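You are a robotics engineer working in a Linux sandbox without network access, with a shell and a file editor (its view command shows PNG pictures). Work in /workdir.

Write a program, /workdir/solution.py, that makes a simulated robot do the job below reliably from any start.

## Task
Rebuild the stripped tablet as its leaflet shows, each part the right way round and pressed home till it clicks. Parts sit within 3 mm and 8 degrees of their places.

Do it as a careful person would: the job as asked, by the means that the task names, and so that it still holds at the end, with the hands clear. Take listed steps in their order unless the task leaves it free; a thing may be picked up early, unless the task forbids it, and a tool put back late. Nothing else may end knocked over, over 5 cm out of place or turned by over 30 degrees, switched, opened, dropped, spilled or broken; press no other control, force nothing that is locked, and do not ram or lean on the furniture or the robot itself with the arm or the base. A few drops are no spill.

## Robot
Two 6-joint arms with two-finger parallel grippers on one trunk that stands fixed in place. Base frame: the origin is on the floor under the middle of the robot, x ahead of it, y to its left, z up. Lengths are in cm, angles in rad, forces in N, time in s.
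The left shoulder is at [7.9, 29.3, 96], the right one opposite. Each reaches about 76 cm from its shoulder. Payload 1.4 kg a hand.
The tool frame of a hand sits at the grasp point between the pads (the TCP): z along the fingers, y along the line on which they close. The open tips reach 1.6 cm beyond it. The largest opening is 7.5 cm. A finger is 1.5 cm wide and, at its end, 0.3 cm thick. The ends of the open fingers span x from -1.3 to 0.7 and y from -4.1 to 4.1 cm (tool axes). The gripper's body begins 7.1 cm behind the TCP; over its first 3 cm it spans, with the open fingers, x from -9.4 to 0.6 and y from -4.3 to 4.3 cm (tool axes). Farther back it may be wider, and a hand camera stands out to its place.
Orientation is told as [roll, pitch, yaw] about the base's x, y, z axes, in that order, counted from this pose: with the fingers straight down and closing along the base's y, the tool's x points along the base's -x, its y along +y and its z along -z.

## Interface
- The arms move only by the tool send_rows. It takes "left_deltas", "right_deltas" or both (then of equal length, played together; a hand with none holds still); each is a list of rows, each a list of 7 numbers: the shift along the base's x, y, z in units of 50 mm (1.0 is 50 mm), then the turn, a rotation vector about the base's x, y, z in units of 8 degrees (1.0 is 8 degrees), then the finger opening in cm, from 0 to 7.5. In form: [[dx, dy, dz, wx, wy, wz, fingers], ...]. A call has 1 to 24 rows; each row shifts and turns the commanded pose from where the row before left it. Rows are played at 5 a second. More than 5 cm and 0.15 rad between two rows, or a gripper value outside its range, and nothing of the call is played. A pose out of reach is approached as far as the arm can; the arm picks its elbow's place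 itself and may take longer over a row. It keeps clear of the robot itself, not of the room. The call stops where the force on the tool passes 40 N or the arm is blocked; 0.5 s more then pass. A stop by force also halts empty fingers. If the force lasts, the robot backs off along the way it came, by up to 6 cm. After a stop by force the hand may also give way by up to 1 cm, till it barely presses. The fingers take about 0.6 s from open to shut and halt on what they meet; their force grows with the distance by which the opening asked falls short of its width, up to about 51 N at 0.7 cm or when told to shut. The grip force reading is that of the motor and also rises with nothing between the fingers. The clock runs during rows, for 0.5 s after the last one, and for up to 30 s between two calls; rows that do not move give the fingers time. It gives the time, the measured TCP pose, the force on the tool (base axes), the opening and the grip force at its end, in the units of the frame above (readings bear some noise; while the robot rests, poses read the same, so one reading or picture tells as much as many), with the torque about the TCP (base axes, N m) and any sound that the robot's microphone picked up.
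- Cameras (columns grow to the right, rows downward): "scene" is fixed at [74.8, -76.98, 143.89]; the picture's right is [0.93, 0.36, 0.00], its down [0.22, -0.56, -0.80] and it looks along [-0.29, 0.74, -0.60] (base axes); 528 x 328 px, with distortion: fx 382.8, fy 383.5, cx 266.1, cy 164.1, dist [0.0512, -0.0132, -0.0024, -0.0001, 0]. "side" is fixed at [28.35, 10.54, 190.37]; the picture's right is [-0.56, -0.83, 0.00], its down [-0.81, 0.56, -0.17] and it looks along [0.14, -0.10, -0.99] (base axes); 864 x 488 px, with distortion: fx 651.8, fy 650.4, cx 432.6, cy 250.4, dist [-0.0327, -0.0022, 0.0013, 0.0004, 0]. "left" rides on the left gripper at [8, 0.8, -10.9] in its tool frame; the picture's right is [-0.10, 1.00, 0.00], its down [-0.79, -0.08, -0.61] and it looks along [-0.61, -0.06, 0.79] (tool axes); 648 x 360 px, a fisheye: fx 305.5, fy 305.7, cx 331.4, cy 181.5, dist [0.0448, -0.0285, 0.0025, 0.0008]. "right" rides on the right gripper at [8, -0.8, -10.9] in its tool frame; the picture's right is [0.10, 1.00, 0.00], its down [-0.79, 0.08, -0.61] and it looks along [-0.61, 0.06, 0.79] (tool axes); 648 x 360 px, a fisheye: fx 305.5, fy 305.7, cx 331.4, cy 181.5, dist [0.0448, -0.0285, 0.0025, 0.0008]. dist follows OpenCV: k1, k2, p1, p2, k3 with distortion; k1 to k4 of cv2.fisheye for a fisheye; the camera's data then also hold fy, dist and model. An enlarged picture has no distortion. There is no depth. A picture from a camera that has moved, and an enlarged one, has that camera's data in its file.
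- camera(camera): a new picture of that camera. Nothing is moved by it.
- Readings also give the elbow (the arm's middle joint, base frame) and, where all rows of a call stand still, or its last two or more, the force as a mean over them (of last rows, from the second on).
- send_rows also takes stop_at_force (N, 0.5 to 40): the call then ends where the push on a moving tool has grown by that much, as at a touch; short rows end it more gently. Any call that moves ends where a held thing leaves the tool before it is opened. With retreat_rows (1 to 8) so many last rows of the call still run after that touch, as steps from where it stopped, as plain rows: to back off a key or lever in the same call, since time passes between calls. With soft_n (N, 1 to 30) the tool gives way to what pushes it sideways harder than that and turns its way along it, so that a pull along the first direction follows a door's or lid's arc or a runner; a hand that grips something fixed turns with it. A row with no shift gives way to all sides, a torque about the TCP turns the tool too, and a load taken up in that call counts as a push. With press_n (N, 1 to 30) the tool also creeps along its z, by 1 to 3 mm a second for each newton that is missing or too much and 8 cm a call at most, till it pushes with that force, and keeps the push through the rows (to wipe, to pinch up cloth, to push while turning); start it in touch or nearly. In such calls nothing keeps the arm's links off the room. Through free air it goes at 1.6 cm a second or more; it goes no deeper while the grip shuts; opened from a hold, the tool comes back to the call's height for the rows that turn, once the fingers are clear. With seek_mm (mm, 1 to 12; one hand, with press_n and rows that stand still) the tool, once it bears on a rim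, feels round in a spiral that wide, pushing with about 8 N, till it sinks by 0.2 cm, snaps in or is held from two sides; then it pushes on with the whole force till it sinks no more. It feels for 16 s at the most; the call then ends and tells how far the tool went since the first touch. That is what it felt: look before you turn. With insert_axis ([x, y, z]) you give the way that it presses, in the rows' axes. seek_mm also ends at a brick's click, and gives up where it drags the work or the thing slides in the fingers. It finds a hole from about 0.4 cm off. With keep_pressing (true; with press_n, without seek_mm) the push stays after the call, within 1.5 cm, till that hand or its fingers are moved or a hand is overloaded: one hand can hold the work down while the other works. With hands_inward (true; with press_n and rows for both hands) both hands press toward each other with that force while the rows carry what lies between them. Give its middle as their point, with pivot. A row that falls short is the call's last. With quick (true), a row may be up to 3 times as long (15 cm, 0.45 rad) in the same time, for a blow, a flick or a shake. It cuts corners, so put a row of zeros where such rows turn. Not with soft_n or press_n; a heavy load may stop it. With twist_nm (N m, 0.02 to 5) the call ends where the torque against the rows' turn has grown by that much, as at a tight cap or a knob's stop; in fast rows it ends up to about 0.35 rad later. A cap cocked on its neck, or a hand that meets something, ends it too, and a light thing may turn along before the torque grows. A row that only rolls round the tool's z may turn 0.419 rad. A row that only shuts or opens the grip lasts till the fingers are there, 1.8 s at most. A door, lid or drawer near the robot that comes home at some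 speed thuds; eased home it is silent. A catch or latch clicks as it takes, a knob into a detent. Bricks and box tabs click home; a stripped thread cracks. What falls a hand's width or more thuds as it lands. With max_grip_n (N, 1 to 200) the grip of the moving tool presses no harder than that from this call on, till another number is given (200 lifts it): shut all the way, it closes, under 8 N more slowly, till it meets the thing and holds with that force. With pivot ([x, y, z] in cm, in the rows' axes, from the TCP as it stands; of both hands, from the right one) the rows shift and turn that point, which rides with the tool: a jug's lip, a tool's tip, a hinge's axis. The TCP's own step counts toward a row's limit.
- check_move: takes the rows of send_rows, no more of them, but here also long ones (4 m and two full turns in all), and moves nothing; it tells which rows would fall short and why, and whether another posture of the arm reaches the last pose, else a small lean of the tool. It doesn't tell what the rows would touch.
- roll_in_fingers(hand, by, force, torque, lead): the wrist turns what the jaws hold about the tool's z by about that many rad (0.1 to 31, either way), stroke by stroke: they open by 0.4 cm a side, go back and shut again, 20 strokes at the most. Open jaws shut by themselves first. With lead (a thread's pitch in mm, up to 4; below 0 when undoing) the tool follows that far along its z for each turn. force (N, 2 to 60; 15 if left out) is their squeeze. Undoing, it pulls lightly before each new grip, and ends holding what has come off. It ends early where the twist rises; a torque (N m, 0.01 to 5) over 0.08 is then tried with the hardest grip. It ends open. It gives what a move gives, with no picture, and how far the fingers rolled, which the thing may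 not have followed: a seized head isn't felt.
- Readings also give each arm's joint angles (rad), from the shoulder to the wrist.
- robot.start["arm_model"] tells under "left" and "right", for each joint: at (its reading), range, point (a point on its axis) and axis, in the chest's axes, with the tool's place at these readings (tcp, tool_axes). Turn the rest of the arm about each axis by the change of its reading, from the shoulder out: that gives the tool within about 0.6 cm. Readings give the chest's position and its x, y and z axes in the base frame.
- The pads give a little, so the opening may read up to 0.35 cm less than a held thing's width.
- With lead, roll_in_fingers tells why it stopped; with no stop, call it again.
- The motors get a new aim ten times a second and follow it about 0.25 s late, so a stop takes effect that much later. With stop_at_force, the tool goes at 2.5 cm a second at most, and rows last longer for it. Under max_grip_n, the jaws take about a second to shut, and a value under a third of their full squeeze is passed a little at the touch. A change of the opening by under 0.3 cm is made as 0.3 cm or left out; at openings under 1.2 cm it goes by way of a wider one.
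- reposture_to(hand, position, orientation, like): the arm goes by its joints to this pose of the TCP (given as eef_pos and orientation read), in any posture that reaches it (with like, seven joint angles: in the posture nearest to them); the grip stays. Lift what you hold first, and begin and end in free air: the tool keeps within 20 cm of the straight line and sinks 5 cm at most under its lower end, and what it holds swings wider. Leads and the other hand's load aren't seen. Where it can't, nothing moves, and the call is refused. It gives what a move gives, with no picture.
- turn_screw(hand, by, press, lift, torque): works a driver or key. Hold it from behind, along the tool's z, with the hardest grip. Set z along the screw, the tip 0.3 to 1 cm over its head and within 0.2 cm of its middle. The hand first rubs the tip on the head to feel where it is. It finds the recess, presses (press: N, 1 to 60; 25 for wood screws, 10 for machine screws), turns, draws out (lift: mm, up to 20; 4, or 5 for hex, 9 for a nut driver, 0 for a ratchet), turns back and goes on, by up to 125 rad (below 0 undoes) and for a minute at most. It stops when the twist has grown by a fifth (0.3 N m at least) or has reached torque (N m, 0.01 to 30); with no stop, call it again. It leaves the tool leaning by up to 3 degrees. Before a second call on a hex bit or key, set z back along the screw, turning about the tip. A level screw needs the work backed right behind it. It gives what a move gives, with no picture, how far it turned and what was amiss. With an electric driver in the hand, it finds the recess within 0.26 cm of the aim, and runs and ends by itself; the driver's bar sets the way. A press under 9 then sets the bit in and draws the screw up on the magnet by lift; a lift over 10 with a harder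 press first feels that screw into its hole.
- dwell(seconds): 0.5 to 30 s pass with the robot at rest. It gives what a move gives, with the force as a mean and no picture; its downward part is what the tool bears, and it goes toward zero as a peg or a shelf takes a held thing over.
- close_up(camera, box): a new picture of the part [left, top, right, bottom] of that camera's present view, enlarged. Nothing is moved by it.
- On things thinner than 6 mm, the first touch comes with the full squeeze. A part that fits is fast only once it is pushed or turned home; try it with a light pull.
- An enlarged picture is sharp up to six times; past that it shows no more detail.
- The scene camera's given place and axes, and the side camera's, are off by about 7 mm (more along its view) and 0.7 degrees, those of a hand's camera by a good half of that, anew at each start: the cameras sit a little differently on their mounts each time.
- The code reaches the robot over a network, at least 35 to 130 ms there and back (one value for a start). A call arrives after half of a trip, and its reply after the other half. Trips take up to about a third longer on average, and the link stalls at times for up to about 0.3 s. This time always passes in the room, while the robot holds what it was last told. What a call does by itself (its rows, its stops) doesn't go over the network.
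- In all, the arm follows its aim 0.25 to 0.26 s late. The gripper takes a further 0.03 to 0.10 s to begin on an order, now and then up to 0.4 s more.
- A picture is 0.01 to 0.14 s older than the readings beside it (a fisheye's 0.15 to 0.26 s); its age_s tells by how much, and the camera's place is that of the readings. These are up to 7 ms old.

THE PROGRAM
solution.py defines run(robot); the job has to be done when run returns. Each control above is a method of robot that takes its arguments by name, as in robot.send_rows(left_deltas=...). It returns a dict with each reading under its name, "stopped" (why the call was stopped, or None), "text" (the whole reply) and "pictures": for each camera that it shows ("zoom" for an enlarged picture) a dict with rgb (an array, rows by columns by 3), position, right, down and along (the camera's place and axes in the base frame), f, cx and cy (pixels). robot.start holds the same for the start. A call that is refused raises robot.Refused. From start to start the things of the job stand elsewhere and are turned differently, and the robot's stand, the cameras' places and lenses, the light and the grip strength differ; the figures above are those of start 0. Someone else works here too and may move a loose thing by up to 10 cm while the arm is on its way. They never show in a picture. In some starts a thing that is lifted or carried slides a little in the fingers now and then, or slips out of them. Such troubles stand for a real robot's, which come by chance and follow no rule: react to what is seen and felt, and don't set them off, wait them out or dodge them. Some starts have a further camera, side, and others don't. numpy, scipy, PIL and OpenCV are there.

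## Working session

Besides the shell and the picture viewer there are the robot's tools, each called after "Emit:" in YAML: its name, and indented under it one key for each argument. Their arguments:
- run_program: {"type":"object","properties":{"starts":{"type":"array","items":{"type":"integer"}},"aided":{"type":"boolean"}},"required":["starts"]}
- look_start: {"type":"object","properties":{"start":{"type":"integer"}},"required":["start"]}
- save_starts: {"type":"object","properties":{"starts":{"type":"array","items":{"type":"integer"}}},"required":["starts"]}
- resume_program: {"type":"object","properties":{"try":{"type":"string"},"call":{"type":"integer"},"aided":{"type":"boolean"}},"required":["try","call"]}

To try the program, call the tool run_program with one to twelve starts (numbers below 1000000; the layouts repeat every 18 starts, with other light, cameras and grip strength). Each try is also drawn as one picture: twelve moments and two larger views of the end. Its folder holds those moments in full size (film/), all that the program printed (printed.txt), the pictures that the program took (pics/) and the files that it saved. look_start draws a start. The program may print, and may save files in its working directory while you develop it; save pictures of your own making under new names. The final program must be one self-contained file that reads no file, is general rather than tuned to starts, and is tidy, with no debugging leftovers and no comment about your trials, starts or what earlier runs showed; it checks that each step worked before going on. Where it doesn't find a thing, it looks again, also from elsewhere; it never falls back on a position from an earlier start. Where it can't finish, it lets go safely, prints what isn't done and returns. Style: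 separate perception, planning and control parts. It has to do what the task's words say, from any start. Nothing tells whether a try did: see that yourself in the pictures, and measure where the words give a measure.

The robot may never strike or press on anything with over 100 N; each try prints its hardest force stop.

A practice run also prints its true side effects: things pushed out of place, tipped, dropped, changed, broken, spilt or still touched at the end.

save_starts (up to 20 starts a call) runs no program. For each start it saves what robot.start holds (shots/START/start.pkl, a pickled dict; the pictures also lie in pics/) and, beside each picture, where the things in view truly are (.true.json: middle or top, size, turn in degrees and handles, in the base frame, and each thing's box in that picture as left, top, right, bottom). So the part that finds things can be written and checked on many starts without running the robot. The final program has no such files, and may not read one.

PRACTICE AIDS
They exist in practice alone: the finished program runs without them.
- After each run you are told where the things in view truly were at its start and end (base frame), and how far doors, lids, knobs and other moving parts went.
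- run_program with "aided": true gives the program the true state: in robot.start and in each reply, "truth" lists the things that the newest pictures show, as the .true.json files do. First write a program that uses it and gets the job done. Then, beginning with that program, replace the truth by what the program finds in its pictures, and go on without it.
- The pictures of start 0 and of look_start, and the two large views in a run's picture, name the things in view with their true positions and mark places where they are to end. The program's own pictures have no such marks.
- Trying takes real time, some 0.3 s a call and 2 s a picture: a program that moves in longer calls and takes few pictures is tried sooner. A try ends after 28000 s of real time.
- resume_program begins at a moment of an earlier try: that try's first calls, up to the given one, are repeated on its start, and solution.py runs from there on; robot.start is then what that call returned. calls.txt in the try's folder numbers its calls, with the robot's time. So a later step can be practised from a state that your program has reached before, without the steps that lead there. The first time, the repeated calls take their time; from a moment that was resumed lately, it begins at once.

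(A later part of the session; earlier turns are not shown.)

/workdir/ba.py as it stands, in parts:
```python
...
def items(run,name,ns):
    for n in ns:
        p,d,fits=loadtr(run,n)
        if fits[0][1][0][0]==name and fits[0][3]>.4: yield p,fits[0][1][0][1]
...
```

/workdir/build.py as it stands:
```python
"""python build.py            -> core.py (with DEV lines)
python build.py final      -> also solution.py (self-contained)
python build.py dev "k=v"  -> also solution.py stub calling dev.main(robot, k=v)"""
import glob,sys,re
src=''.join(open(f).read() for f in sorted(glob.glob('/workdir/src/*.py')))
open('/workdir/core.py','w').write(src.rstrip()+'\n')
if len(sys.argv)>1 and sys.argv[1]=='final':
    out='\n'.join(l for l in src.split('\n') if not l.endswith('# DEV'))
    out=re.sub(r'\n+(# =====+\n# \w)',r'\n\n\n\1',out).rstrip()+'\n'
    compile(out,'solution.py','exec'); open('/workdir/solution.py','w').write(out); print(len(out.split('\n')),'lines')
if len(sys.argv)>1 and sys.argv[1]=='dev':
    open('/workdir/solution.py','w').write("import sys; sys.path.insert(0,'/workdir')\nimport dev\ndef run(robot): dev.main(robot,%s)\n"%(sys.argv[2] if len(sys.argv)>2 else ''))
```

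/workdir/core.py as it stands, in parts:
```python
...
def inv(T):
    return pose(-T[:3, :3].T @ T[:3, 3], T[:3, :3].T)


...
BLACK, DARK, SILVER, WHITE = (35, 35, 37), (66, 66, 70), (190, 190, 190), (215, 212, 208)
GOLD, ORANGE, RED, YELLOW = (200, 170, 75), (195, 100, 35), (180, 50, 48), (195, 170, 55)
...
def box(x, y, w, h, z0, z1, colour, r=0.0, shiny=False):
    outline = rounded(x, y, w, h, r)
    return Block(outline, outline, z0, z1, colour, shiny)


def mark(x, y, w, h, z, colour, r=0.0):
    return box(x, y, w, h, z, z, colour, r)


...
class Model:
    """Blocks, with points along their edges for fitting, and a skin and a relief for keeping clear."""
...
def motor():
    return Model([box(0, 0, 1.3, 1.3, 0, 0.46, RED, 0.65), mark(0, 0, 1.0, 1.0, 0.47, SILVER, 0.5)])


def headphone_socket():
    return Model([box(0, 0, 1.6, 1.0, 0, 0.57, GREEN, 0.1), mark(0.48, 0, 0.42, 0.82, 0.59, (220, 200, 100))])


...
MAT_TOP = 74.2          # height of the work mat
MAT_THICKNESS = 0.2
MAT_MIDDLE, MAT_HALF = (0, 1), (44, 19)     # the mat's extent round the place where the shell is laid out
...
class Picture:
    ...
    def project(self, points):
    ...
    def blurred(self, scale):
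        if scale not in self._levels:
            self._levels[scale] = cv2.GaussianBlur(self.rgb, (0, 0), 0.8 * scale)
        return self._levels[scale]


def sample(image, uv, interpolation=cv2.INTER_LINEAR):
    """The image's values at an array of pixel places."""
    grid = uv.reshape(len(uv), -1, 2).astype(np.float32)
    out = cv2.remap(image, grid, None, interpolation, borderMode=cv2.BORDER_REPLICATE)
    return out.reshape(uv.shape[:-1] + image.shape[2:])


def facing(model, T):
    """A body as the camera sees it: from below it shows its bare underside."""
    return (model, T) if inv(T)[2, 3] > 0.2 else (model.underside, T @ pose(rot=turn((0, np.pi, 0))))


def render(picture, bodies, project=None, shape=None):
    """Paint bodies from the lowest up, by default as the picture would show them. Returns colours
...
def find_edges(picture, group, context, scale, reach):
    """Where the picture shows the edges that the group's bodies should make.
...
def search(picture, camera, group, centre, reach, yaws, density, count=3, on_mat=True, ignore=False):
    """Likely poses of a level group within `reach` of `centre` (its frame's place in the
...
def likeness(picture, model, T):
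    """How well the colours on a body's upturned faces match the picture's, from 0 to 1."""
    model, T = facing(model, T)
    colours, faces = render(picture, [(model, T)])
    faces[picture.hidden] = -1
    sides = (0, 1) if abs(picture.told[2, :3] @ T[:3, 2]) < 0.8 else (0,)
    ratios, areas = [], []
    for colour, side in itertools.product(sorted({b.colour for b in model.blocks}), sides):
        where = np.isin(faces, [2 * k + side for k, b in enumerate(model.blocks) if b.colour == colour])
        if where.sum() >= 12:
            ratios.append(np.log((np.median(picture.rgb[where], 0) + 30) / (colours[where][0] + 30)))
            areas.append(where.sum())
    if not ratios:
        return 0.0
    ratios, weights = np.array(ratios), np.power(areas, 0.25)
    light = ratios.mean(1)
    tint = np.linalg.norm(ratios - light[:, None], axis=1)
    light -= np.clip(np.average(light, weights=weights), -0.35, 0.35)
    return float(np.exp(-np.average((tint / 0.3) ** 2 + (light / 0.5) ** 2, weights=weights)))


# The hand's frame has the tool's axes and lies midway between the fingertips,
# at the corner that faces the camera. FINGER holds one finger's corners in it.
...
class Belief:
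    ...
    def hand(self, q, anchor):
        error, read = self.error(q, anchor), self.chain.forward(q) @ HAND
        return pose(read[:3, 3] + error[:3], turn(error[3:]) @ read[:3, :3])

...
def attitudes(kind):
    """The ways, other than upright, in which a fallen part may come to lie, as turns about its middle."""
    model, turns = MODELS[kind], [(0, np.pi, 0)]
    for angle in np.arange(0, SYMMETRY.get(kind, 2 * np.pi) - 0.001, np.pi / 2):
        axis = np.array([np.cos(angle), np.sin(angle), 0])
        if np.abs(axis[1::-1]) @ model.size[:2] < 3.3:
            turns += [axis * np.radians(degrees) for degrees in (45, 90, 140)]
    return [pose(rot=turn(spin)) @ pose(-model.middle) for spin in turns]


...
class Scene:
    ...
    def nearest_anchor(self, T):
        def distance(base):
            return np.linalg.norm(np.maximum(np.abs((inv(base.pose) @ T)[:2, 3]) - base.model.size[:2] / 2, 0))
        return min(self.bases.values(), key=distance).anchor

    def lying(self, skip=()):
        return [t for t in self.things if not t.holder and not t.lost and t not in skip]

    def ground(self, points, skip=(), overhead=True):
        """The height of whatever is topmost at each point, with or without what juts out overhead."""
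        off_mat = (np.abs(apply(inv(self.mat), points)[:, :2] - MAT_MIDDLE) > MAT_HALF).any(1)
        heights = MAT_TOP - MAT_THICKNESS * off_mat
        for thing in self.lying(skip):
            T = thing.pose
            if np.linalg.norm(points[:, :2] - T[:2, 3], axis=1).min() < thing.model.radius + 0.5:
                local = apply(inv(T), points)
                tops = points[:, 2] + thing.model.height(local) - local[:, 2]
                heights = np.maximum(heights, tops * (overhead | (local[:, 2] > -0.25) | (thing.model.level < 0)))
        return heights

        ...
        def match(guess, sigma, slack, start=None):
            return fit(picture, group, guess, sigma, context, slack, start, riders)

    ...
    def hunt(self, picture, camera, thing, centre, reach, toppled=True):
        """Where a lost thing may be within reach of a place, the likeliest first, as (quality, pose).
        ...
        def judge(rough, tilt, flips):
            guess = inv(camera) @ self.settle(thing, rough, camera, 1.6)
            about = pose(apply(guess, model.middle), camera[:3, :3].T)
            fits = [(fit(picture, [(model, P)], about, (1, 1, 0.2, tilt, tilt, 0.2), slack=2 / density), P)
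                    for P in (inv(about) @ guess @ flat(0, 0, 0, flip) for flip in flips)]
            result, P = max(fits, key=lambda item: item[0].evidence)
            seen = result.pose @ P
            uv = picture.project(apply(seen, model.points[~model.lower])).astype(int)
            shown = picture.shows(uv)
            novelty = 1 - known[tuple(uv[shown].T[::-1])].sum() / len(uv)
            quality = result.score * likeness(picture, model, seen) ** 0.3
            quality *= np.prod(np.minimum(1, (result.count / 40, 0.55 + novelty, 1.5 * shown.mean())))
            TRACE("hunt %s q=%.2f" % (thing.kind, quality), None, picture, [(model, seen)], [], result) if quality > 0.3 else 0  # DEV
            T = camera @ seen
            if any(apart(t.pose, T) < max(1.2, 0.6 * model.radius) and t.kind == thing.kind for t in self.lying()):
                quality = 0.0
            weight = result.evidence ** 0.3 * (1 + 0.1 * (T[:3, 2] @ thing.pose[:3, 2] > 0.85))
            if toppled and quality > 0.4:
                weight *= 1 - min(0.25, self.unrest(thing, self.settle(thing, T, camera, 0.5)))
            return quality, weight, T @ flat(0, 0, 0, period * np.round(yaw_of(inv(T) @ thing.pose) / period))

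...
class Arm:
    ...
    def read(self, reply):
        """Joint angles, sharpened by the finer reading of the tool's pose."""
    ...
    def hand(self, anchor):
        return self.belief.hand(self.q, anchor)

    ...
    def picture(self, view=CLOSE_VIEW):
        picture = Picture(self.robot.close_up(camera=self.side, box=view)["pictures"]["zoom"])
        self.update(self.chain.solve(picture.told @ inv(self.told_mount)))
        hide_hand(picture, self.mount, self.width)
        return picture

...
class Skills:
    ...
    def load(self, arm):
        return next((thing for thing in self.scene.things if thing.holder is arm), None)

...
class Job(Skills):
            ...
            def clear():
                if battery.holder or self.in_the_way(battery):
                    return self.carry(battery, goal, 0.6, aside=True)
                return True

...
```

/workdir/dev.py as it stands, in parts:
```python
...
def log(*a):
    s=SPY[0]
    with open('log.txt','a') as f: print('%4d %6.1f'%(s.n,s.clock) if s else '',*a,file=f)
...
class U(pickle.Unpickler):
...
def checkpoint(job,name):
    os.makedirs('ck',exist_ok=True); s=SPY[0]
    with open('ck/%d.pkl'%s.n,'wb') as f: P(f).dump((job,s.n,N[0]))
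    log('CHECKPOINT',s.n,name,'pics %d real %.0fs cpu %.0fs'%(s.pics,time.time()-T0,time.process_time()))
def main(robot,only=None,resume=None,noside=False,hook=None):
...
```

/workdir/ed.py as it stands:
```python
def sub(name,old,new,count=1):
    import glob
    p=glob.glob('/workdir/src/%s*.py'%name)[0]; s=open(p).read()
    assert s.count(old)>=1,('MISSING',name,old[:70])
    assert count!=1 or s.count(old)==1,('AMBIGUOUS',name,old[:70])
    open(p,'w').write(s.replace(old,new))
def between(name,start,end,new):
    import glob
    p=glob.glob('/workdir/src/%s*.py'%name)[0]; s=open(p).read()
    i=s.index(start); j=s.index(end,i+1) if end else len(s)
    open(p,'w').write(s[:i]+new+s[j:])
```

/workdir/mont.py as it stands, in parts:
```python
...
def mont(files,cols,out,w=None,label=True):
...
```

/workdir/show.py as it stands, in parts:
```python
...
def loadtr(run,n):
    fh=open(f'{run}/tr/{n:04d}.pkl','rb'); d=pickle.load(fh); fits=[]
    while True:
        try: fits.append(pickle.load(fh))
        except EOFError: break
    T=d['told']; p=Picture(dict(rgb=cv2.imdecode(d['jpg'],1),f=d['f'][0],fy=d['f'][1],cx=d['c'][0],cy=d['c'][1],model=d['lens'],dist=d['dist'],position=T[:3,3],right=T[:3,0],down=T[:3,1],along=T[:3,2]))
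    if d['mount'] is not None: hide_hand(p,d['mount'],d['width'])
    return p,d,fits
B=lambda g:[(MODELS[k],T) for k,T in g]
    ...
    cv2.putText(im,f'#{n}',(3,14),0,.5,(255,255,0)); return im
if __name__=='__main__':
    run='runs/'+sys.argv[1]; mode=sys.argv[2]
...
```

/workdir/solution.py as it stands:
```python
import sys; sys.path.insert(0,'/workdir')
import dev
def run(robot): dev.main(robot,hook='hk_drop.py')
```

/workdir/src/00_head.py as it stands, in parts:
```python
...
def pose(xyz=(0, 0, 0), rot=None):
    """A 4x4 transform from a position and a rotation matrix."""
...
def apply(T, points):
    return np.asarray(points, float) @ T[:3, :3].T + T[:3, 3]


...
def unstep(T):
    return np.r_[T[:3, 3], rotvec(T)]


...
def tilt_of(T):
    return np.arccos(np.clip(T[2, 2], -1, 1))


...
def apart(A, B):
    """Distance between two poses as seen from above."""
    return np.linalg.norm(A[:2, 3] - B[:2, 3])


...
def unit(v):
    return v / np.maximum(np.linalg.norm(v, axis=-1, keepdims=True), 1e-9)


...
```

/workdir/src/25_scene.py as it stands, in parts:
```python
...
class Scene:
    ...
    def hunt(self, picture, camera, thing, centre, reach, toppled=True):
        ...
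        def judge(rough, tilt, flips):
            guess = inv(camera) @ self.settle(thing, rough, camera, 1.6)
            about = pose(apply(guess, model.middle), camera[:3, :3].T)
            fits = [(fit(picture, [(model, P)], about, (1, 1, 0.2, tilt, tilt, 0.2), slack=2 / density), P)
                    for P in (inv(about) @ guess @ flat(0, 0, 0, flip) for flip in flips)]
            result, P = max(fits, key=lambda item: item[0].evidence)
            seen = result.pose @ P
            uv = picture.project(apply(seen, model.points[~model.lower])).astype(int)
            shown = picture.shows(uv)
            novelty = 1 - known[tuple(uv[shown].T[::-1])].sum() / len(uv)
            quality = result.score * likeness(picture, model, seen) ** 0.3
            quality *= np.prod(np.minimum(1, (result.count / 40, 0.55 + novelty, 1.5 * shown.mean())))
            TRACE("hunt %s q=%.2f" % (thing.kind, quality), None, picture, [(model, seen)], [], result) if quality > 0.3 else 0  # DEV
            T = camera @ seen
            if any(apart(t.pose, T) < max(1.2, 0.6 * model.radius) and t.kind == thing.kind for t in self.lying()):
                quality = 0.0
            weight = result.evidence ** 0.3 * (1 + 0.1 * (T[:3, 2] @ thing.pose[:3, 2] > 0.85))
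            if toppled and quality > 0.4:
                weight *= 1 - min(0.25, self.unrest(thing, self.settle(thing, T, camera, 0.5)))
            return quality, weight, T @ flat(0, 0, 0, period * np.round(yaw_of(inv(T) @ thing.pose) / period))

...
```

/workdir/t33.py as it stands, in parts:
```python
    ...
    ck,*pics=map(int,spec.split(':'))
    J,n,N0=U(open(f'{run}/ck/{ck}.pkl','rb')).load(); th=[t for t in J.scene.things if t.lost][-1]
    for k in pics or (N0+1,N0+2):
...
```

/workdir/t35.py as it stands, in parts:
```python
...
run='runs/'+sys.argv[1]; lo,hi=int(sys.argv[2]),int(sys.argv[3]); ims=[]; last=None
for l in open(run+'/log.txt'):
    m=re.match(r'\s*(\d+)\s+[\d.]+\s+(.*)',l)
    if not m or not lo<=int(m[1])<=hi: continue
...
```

View /workdir/v/a.png

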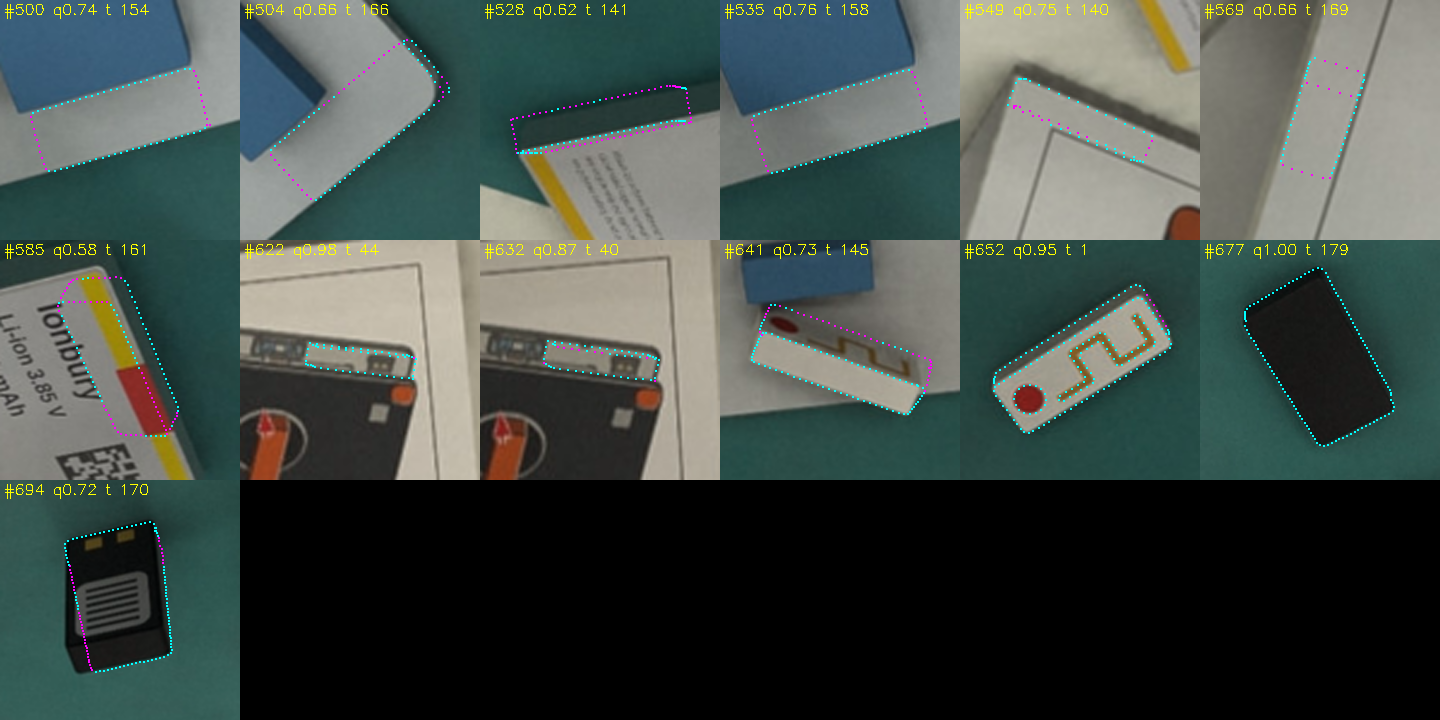

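```bash
cd /workdir && cat > t36.py <<'E'
"""t36.py RUN... [-p pic,pic] [-v]: replay the hunts that ended in 'found' against the truth"""
import dev,core,time,re,sys,multiprocessing as mp
from dev import *
from show import loadtr
class S: pass
SPY[0]=S(); cv2.setNumThreads(1)
def cases(run):
    ck=last=None; out=[]; pics=[]
    for l in open(run+'/log.txt'):
        m=re.match(r'\s*(\d+)\s+[\d.]+\s+(.*)',l)
        if not m: continue
        x=m[2]
        if x.startswith('CHECKPOINT') and 'lost' in x: ck=int(x.split()[1]); pics=[]
        if x.startswith('#') and 'hunt' in x: pics.append(int(x.split()[0][1:]))
        if x.startswith('FIND True'):
            P=np.array(re.search(r'\[(.*?)\]',x)[1].split(),float); tr=[(np.hypot(*(np.array(eval('['+a+']'))-P)[:2]),int(t)) for a,t in re.findall(r'\[([^\[\]]*?,.*?)\] yaw \S+ tilt (\d+)',x)]
            tr=[t for t in sorted(tr) if t[0]<3.5]
            out.append((run,ck,pics[-1],P,tr[0][1] if tr else None))
    return out
def one(c):
    run,ck,k,P,tilt=c
    J,n,N0=U(open(f'{run}/ck/{ck}.pkl','rb')).load(); p,d,fits=loadtr(run,k); sg=[f for f in fits if f[0]=='sight']
    kind=[f for f in fits if f[0].startswith('hunt')][0][1][0][0]; th=[t for t in J.scene.things if t.lost and t.kind==kind][0]
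    if not d['side']: return None
    arm=next(a for a in J.arms if a.side==d['side']); sg=[f for f in sg if f[3]>.55]
    cam=J.scene.bases[sg[-1][1][0][0]].pose@inv(sg[-1][1][0][1]) if sg else arm.belief.hand(d['q'],J.scene.nearest_anchor(pose(P)))@arm.mount
    t0=time.time(); f=J.scene.hunt(p,cam,th,P,5.); dt=time.time()-t0
    got=(f[0][0],np.degrees(tilt_of(f[0][1])),np.hypot(*(apply(f[0][1],th.model.middle)-P)[:2])) if f else (0,0,0)
    ok=got[0]<.58 if tilt is None else got[0]>=.58 and abs(got[1]-tilt)<20 and got[2]<1.5
    return ok,'%s %s:%d %s true %s -> q %.2f tilt %.0f off %.1f %.0fs | '%('ok ' if ok else 'BAD',run[-2:],k,kind[:8],tilt,*got,dt)+' '.join('%.2f/%.0f'%(q,np.degrees(tilt_of(T))) for q,T in f[1:5]),got[0],tilt
if __name__=='__main__':
    a=sys.argv[1:]; only=set(map(int,a[a.index('-p')+1].split(','))) if '-p' in a else None
    C=[c for r in a if 'start' in r for c in cases('runs/'+r) if not only or c[2] in only]
    R=[r for r in (mp.Pool(2).map(one,C,1) if len(C)>1 else map(one,C)) if r]
    for ok,t,q,tilt in R:
        if not ok or '-v' in a or (q<.72 if tilt is not None else q>.5): print(t)
    print(sum(r[0] for r in R),'of',len(R))
E
cat > e20.py <<'E'
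from ed import *
sub('10','''def mark(x, y, w, h, z, colour, r=0.0):
    return box(x, y, w, h, z, z, colour, r)''','''def mark(x, y, w, h, z, colour, r=0.0, shiny=False):
    return box(x, y, w, h, z, z, colour, r, shiny)''')
sub('10','mark(0, 0, 1.0, 1.0, 0.47, SILVER, 0.5)','mark(0, 0, 1.0, 1.0, 0.47, SILVER, 0.5, True)')
sub('10','mark(0.48, 0, 0.42, 0.82, 0.59, (220, 200, 100))','mark(0.48, 0, 0.42, 0.82, 0.59, GOLD, 0, True)')
sub('20','''    for colour, side in itertools.product(sorted({b.colour for b in model.blocks}), sides):''','''    matt = {b.colour for b in model.blocks if b.z1 > b.z0 or not b.shiny}
    for colour, side in itertools.product(sorted(matt), sides):''')
sub('20','''# The hand's frame has the tool's axes''','''def clutter(picture, model, T):
    """The share of a body's bare faces, its underside and flanks, on which the picture shows a pattern."""
    shown, T = facing(model, T)
    faces, kernel = render(picture, [(shown, T)])[1], np.ones((7, 7))
    inner = (faces >= 0) & (cv2.dilate(faces, kernel) == cv2.erode(faces, kernel)) & ~picture.hidden
    bare = inner & ((faces % 2 == 1) | (shown is not model))
    return (picture.pattern & bare).sum() / (inner.sum() + 30)


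# The hand's frame has the tool's axes''')
sub('20','''        return self._levels[scale]

''','''        return self._levels[scale]

    @functools.cached_property
    def pattern(self):
        """The pixels at which the colour changes sharply."""
        fine = self.blurred(1)
        change = np.linalg.norm(cv2.morphologyEx(fine, cv2.MORPH_GRADIENT, np.ones((3, 3))), axis=2)
        return change > 4 * np.median(change) + 0.03 * np.linalg.norm(fine, axis=2)

''')
sub('25','model.size[:2] < 3.3:','model.size[:2] < 3.7:')
sub('25','''            quality = result.score * likeness(picture, model, seen) ** 0.3
''','''            T = camera @ seen
            quality = result.score ** (1 + (facing(model, seen)[0] is not model)) * likeness(picture, model, seen) ** 0.3
            quality *= 1 - min(0.5, 2 * clutter(picture, model, seen))
''')
sub('25','''            T = camera @ seen
            if any(apart(t.pose, T)''','''            if any(apart(t.pose, T)''')
sub('25','''t.kind == thing.kind for t in self.lying()):
''','''t.kind == thing.kind for t in self.lying()) or self.off_mat(T[None, :3, 3], 7):
''')
sub('25','''    def ground(self, points, skip=(), overhead=True):''','''    def off_mat(self, points, margin=0):
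        return (np.abs(apply(inv(self.mat), points)[:, :2] - MAT_MIDDLE) - margin > MAT_HALF).any(1)

    def ground(self, points, skip=(), overhead=True):''')
sub('25','''        off_mat = (np.abs(apply(inv(self.mat), points)[:, :2] - MAT_MIDDLE) > MAT_HALF).any(1)
        heights = MAT_TOP - MAT_THICKNESS * off_mat
''','''        heights = MAT_TOP - MAT_THICKNESS * self.off_mat(points)
''')
E
python e20.py && python build.py && time python t36.py 029_start62 029_start63
```

```text
ok  62:260 modem true 0 -> q 0.65 tilt 0 off 0.0 5s | 0.64/0 0.51/42 0.47/56 0.46/56
ok  62:535 antenna true None -> q 0.53 tilt 151 off 0.1 5s | 0.53/151 0.49/159 0.49/159 0.42/160
BAD 62:641 antenna true 90 -> q 0.00 tilt 0 off 0.0 5s | 
BAD 62:774 battery true None -> q 0.83 tilt 7 off 0.0 1s | 0.83/7
ok  63:106 small ca true 180 -> q 0.66 tilt 179 off 0.0 3s | 0.66/179 0.51/177 0.42/134 0.43/154
BAD 63:113 small ca true 90 -> q 0.47 tilt 90 off 0.0 2s | 
BAD 63:142 heat sin true 0 -> q 0.86 tilt 42 off 0.8 2s | 0.83/55 0.42/180 0.42/180 0.50/125
BAD 63:145 heat sin true 0 -> q 0.82 tilt 54 off 0.4 2s | 0.64/1 0.44/180 0.44/180 0.52/126
BAD 63:207 heat sin true 0 -> q 0.81 tilt 57 off 0.4 2s | 0.76/47 0.56/9
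ok  63:276 modem true 0 -> q 0.59 tilt 1 off 0.0 5s | 0.59/1 0.47/55 0.41/136
54 of 60
real	1m20.011s
user	2m37.102s
sys	0m0.414s
```

```bash
cd /workdir && cat > t37.py <<'E'
"""t37.py RUN pic [n]: draw the hypotheses of a replayed hunt"""
from t36 import *
from vt import mont
H=[]
def tr(tag,arm,p,g,c,r): H.append((tag,p,g,r))
core.TRACE=tr
run='runs/'+sys.argv[1]; ims=[]
for k in sys.argv[2].split(','):
  H.clear(); c=next(c for c in cases(run) if c[2]==int(k)); print(one(c)[1])
  seen=[]
  for tag,p,b,r in sorted(H,key=lambda h:-h[3].score*h[3].evidence**.3):
    m,T=b[0]; W=p.told@T
    if any(np.linalg.norm(apply(T,m.middle)-apply(V,m.middle))<.2 and T[:3,2]@V[:3,2]>.99 for V in seen) or len(seen)>=6: continue
    seen.append(T); c=p.project(apply(T,m.middle)); R=int(max(50,1.4*m.radius*p.f[0]/np.linalg.norm(T[:3,3])))
    im=cv2.getRectSubPix(p.rgb,(2*R,2*R),tuple(c)).astype(np.uint8); im=cv2.resize(im,(250,250),interpolation=cv2.INTER_CUBIC)
    e=find_edges(p,b,[],1,4); uv=p.project(e.points); hit=((abs(e.places-(uv*e.normals).sum(1)[:,None])<1.5)&(e.strength>0)).any(1)
    for (u,v),h in zip(((uv-c+R)*125/R).round().astype(int),hit): im[v:v+2,u:u+2]=(0,255,255) if h else (255,0,255)
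    cv2.putText(im,'%s t%.0f s%.2f e%d'%(tag.split()[-1],np.degrees(tilt_of(W)),r.score,r.evidence),(3,14),0,.45,(255,255,0))
    cv2.putText(im,'like %.2f clut %.2f'%(likeness(p,m,T),clutter(p,m,T)),(3,30),0,.45,(255,255,0)); ims.append(im)
  ims+=[np.zeros((250,250,3),np.uint8)]*(-len(ims)%6)
mont(ims,6,'v/a.png',None)
E
sed -i 's/if quality > 0.3 else 0  # DEV/if quality > 0.2 else 0  # DEV/' src/25_scene.py; python build.py; python t37.py 029_start63 113,142,145,276 && cp v/a.png v/b.png && python t37.py 029_start62 641 && python -c "
import cv2,numpy as np
cv2.imwrite('v/a.png',np.vstack([cv2.imread('v/b.png'),cv2.imread('v/a.png')]))"
```

```text
BAD 63:113 small ca true 90 -> q 0.47 tilt 90 off 0.0 3s | 
BAD 63:142 heat sin true 0 -> q 0.86 tilt 42 off 0.8 3s | 0.83/55 0.42/180 0.42/180 0.50/125
BAD 63:145 heat sin true 0 -> q 0.82 tilt 54 off 0.4 2s | 0.64/1 0.44/180 0.44/180 0.52/126
ok  63:276 modem true 0 -> q 0.59 tilt 1 off 0.0 5s | 0.59/1 0.47/55 0.41/136
BAD 62:641 antenna true 90 -> q 0.00 tilt 0 off 0.0 5s | 
```

View /workdir/v/a.png

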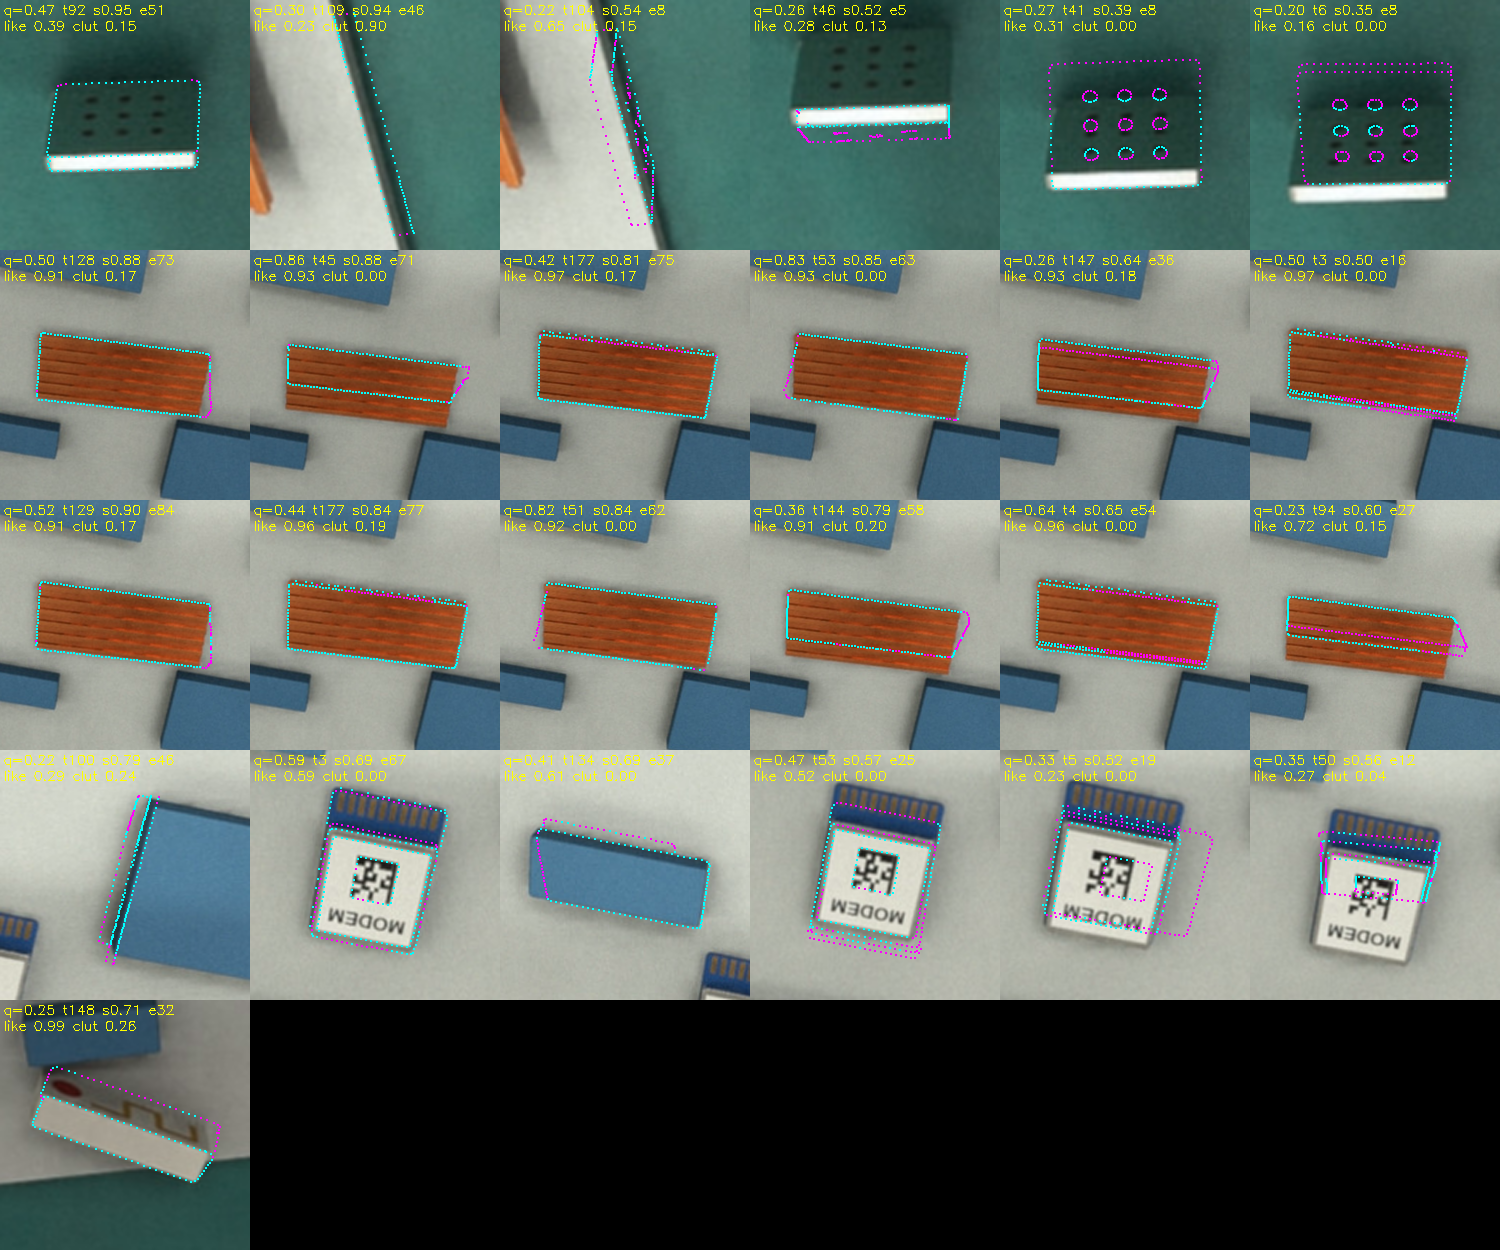

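```bash
cd /workdir && cat > t38.py <<'E'
"""t38.py KIND: score stats of measure over runs, and crops of some low ones"""
from show import *
import re,glob
kind=sys.argv[1]; rows=[]
for f in sorted(glob.glob('runs/02[4-9]*/log.txt')+glob.glob('runs/03*/log.txt')):
    best={}
    for m in re.finditer(r'#(\d+) measure %s (\S+) (\d+)'%kind,open(f).read()): best[int(m[1])]=max(best.get(int(m[1]),0),float(m[2]))
    rows+=[(f[:-8],k,s) for k,s in best.items()]
s=np.array([r[2] for r in rows]); print(kind,len(s),np.percentile(s,(5,25,50,75)).round(2))
rng=np.random.default_rng(1); low=[r for r in rows if .45<r[2]<np.percentile(s,45)]; ims=[]
for i in rng.choice(len(low),5,False):
    run,k,sc=low[i]; p,d,fits=loadtr(run,k); f=max((f for f in fits if f[0]=='measure '+kind),key=lambda f:f[3]); b=B(f[1]); m,T=b[0]
    c=p.project(apply(T,m.middle)); R=int(1.15*m.radius*p.f[0]/np.linalg.norm(T[:3,3])); W=300
    im=cv2.resize(cv2.getRectSubPix(p.rgb,(2*R,2*R),tuple(c)).astype(np.uint8),(W,W),interpolation=cv2.INTER_CUBIC)
    r=fit(p,[(m,np.eye(4))],T,(.1,.1,.03,.01,.01,.03),B(f[2]),.2)
    e=find_edges(p,[(m,r.pose)],B(f[2]),1,4); uv=p.project(e.points); hit=((abs(e.places-(uv*e.normals).sum(1)[:,None])<1.5)&(e.strength>0)).any(1)
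    for (u,v),h in zip(((uv-c+R)*W/2/R).round().astype(int),hit): im[v:v+2,u:u+2]=(0,255,255) if h else (255,0,255)
    cv2.putText(im,'%s #%d %.2f -> %.2f'%(run[5:],k,sc,r.score),(3,14),0,.45,(255,255,0)); ims.append(im)
mont(ims,5,sys.argv[2],None)
E
python t38.py modem v/b.png; python t38.py "heat sink" v/a.png;  python t38.py "ribbon" v/c.png; python -c "
import cv2,numpy as np
cv2.imwrite('v/a.png',np.vstack([cv2.imread('v/b.png'),cv2.imread('v/a.png'),cv2.imread('v/c.png')]))"; for k in "main board" "socket board" "large can" "selfie camera" "rear camera" motor "headphone socket" antenna speaker battery cover; do python t38.py "$k" v/c.png; done
```

```text
modem 147 [0.59 0.7  0.76 0.86]
heat sink 401 [0.56 0.74 0.83 0.89]
ribbon 92 [0.67 0.84 0.91 0.94]
main board 310 [0.76 0.81 0.84 0.89]
socket board 217 [0.68 0.84 0.89 0.92]
large can 145 [0.93 0.97 0.99 1.  ]
selfie camera 181 [0.73 0.86 0.93 0.99]
rear camera 141 [0.84 0.98 1.   1.  ]
motor 153 [0.08 0.86 0.95 0.99]
headphone socket 123 [0.65 0.76 0.86 0.94]
antenna 168 [0.44 0.73 0.86 0.94]
speaker 115 [0.96 1.   1.   1.  ]
battery 449 [0.76 0.87 0.93 0.97]
cover 125 [0.66 0.75 0.83 0.89]
```

View /workdir/v/a.png

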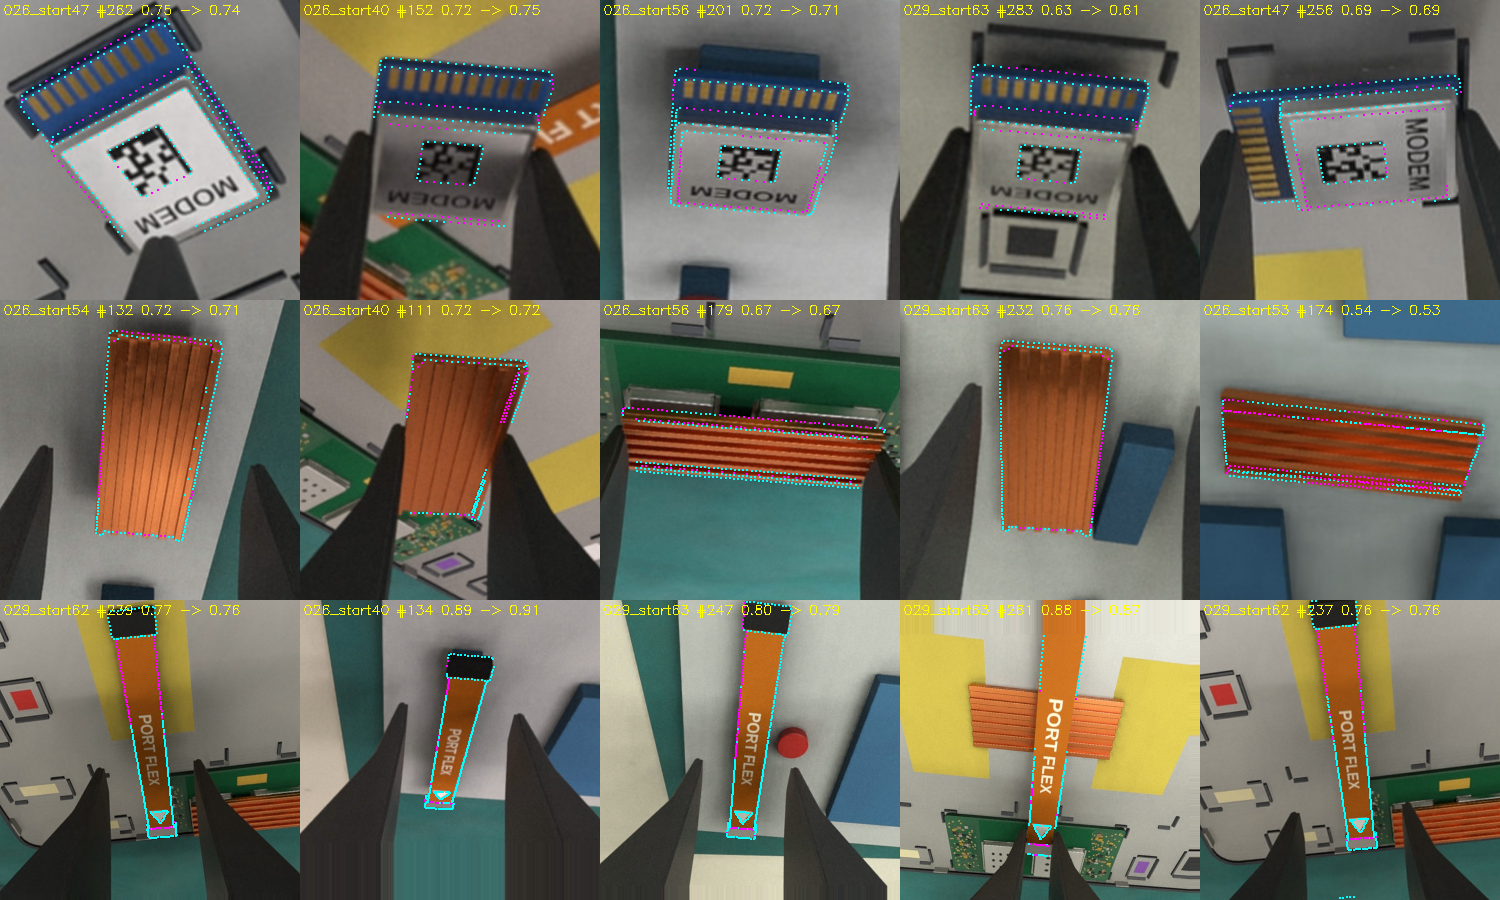

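```bash
cd /workdir && cat > t39.py <<'E'
from show import *
import re,glob,core
np.set_printoptions(precision=3,suppress=True,linewidth=200)
copper=(190,108,55)
fins=[box(0,s*1.01,5.54,0.17,0.14,0.3,copper) for s in (-1,1)]
V={'heat sink':{'now':MODELS['heat sink'],
 'filled':Model([box(0,0,5.6,2.2,0,0.14,copper,0.08),*fins,mark(0,0,5.2,2.18,0.3,copper)]),
 'box':Model([box(0,0,5.56,2.2,0,0.3,copper,0.05)]),
 'box2':Model([box(0,0,5.6,2.2,0,0.14,copper,0.08),box(0,0,5.4,2.19,0.14,0.3,copper)]),
 'box3':Model([box(0,0,5.56,2.2,0,0.27,copper,0.05)]),},
 'modem':{'now':MODELS['modem'],
 'nolabel':Model([box(0,0,2.2,3.0,0,0.15,(45,78,135),0.1),box(0,0.3,2.1,2.3,0.15,0.38,(190,190,190),0.08,True),mark(0.02,0.02,0.8,0.88,0.41,(85,85,85))]),
 'nolabel2':Model([box(0,0,2.2,3.0,0,0.15,(45,78,135),0.1),box(0,0.3,2.1,2.3,0.15,0.38,(190,190,190),0.08),mark(0.02,0.02,0.8,0.88,0.41,(85,85,85))]),
 'nolabel3':Model([box(0,0,2.2,3.0,0,0.15,(45,78,135),0.1),box(0,0.3,2.1,2.3,0.15,0.38,(170,170,170),0.08,True),mark(0.02,0.02,0.8,0.88,0.41,(85,85,85))])}}
for kind,vs in V.items():
    rows=[]
    for f in sorted(glob.glob('runs/02[4-9]*/log.txt')):
        rows+=[(f[:-8],k) for k in {int(m[1]) for m in re.finditer(r'#(\d+) measure %s (\S+) (\d+)'%kind,open(f).read()) if float(m[2])>.5}]
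    R={k:[] for k in vs}
    for run,k in rows[::max(1,len(rows)//110)]:
        p,d,fits=loadtr(run,k); f=max((f for f in fits if f[0]=='measure '+kind),key=lambda f:f[3]); T=f[1][0][1]
        for name,m in vs.items():
            r=fit(p,[(m,np.eye(4))],T,(.3,.3,.03,.01,.01,.1),B(f[2]),.3); eye=inv(T)[:3,3]; u=unit(eye[:2]); e=unstep(inv(T)@r.pose)
            R[name].append((r.score,r.count,likeness(p,m,r.pose),e[0],e[1],e[:2]@u,e[5]))
    for name,r in R.items():
        r=np.array(r); print(kind,name,len(r),'score',np.percentile(r[:,0],(5,25,50)),'n',np.median(r[:,1]),'like',np.percentile(r[:,2],(5,50)),'shift',r[:,3:].mean(0),r[:,3:].std(0))
E
python t39.py
```

```text
heat sink now 131 score [0.582 0.749 0.832] n 147.0 like [0.508 0.885] shift [-0.     0.004  0.002  0.   ] [0.042 0.035 0.034 0.002]
heat sink filled 131 score [0.5   0.717 0.826] n 141.0 like [0.503 0.89 ] shift [-0.001 -0.005  0.015 -0.001] [0.052 0.064 0.068 0.006]
heat sink box 131 score [0.575 0.671 0.749] n 134.0 like [0.503 0.879] shift [ 0.033  0.009  0.025 -0.   ] [0.104 0.046 0.109 0.01 ]
heat sink box2 131 score [0.464 0.637 0.746] n 142.0 like [0.503 0.881] shift [0.03  0.003 0.034 0.001] [0.093 0.049 0.091 0.013]
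heat sink box3 131 score [0.584 0.71  0.778] n 139.0 like [0.494 0.887] shift [ 0.023  0.013  0.011 -0.001] [0.088 0.044 0.094 0.006]
modem now 146 score [0.551 0.698 0.766] n 192.0 like [0.378 0.575] shift [ 0.    -0.003  0.003  0.   ] [0.002 0.033 0.032 0.001]
modem nolabel 146 score [0.649 0.758 0.831] n 158.5 like [0.357 0.562] shift [-0.     0.001 -0.002  0.001] [0.003 0.017 0.017 0.001]
modem nolabel2 146 score [0.553 0.664 0.746] n 133.5 like [0.359 0.57 ] shift [-0.     0.008 -0.009  0.001] [0.003 0.037 0.037 0.002]
modem nolabel3 146 score [0.649 0.758 0.831] n 158.5 like [0.367 0.591] shift [-0.     0.001 -0.002  0.001] [0.003 0.017 0.017 0.001]
```

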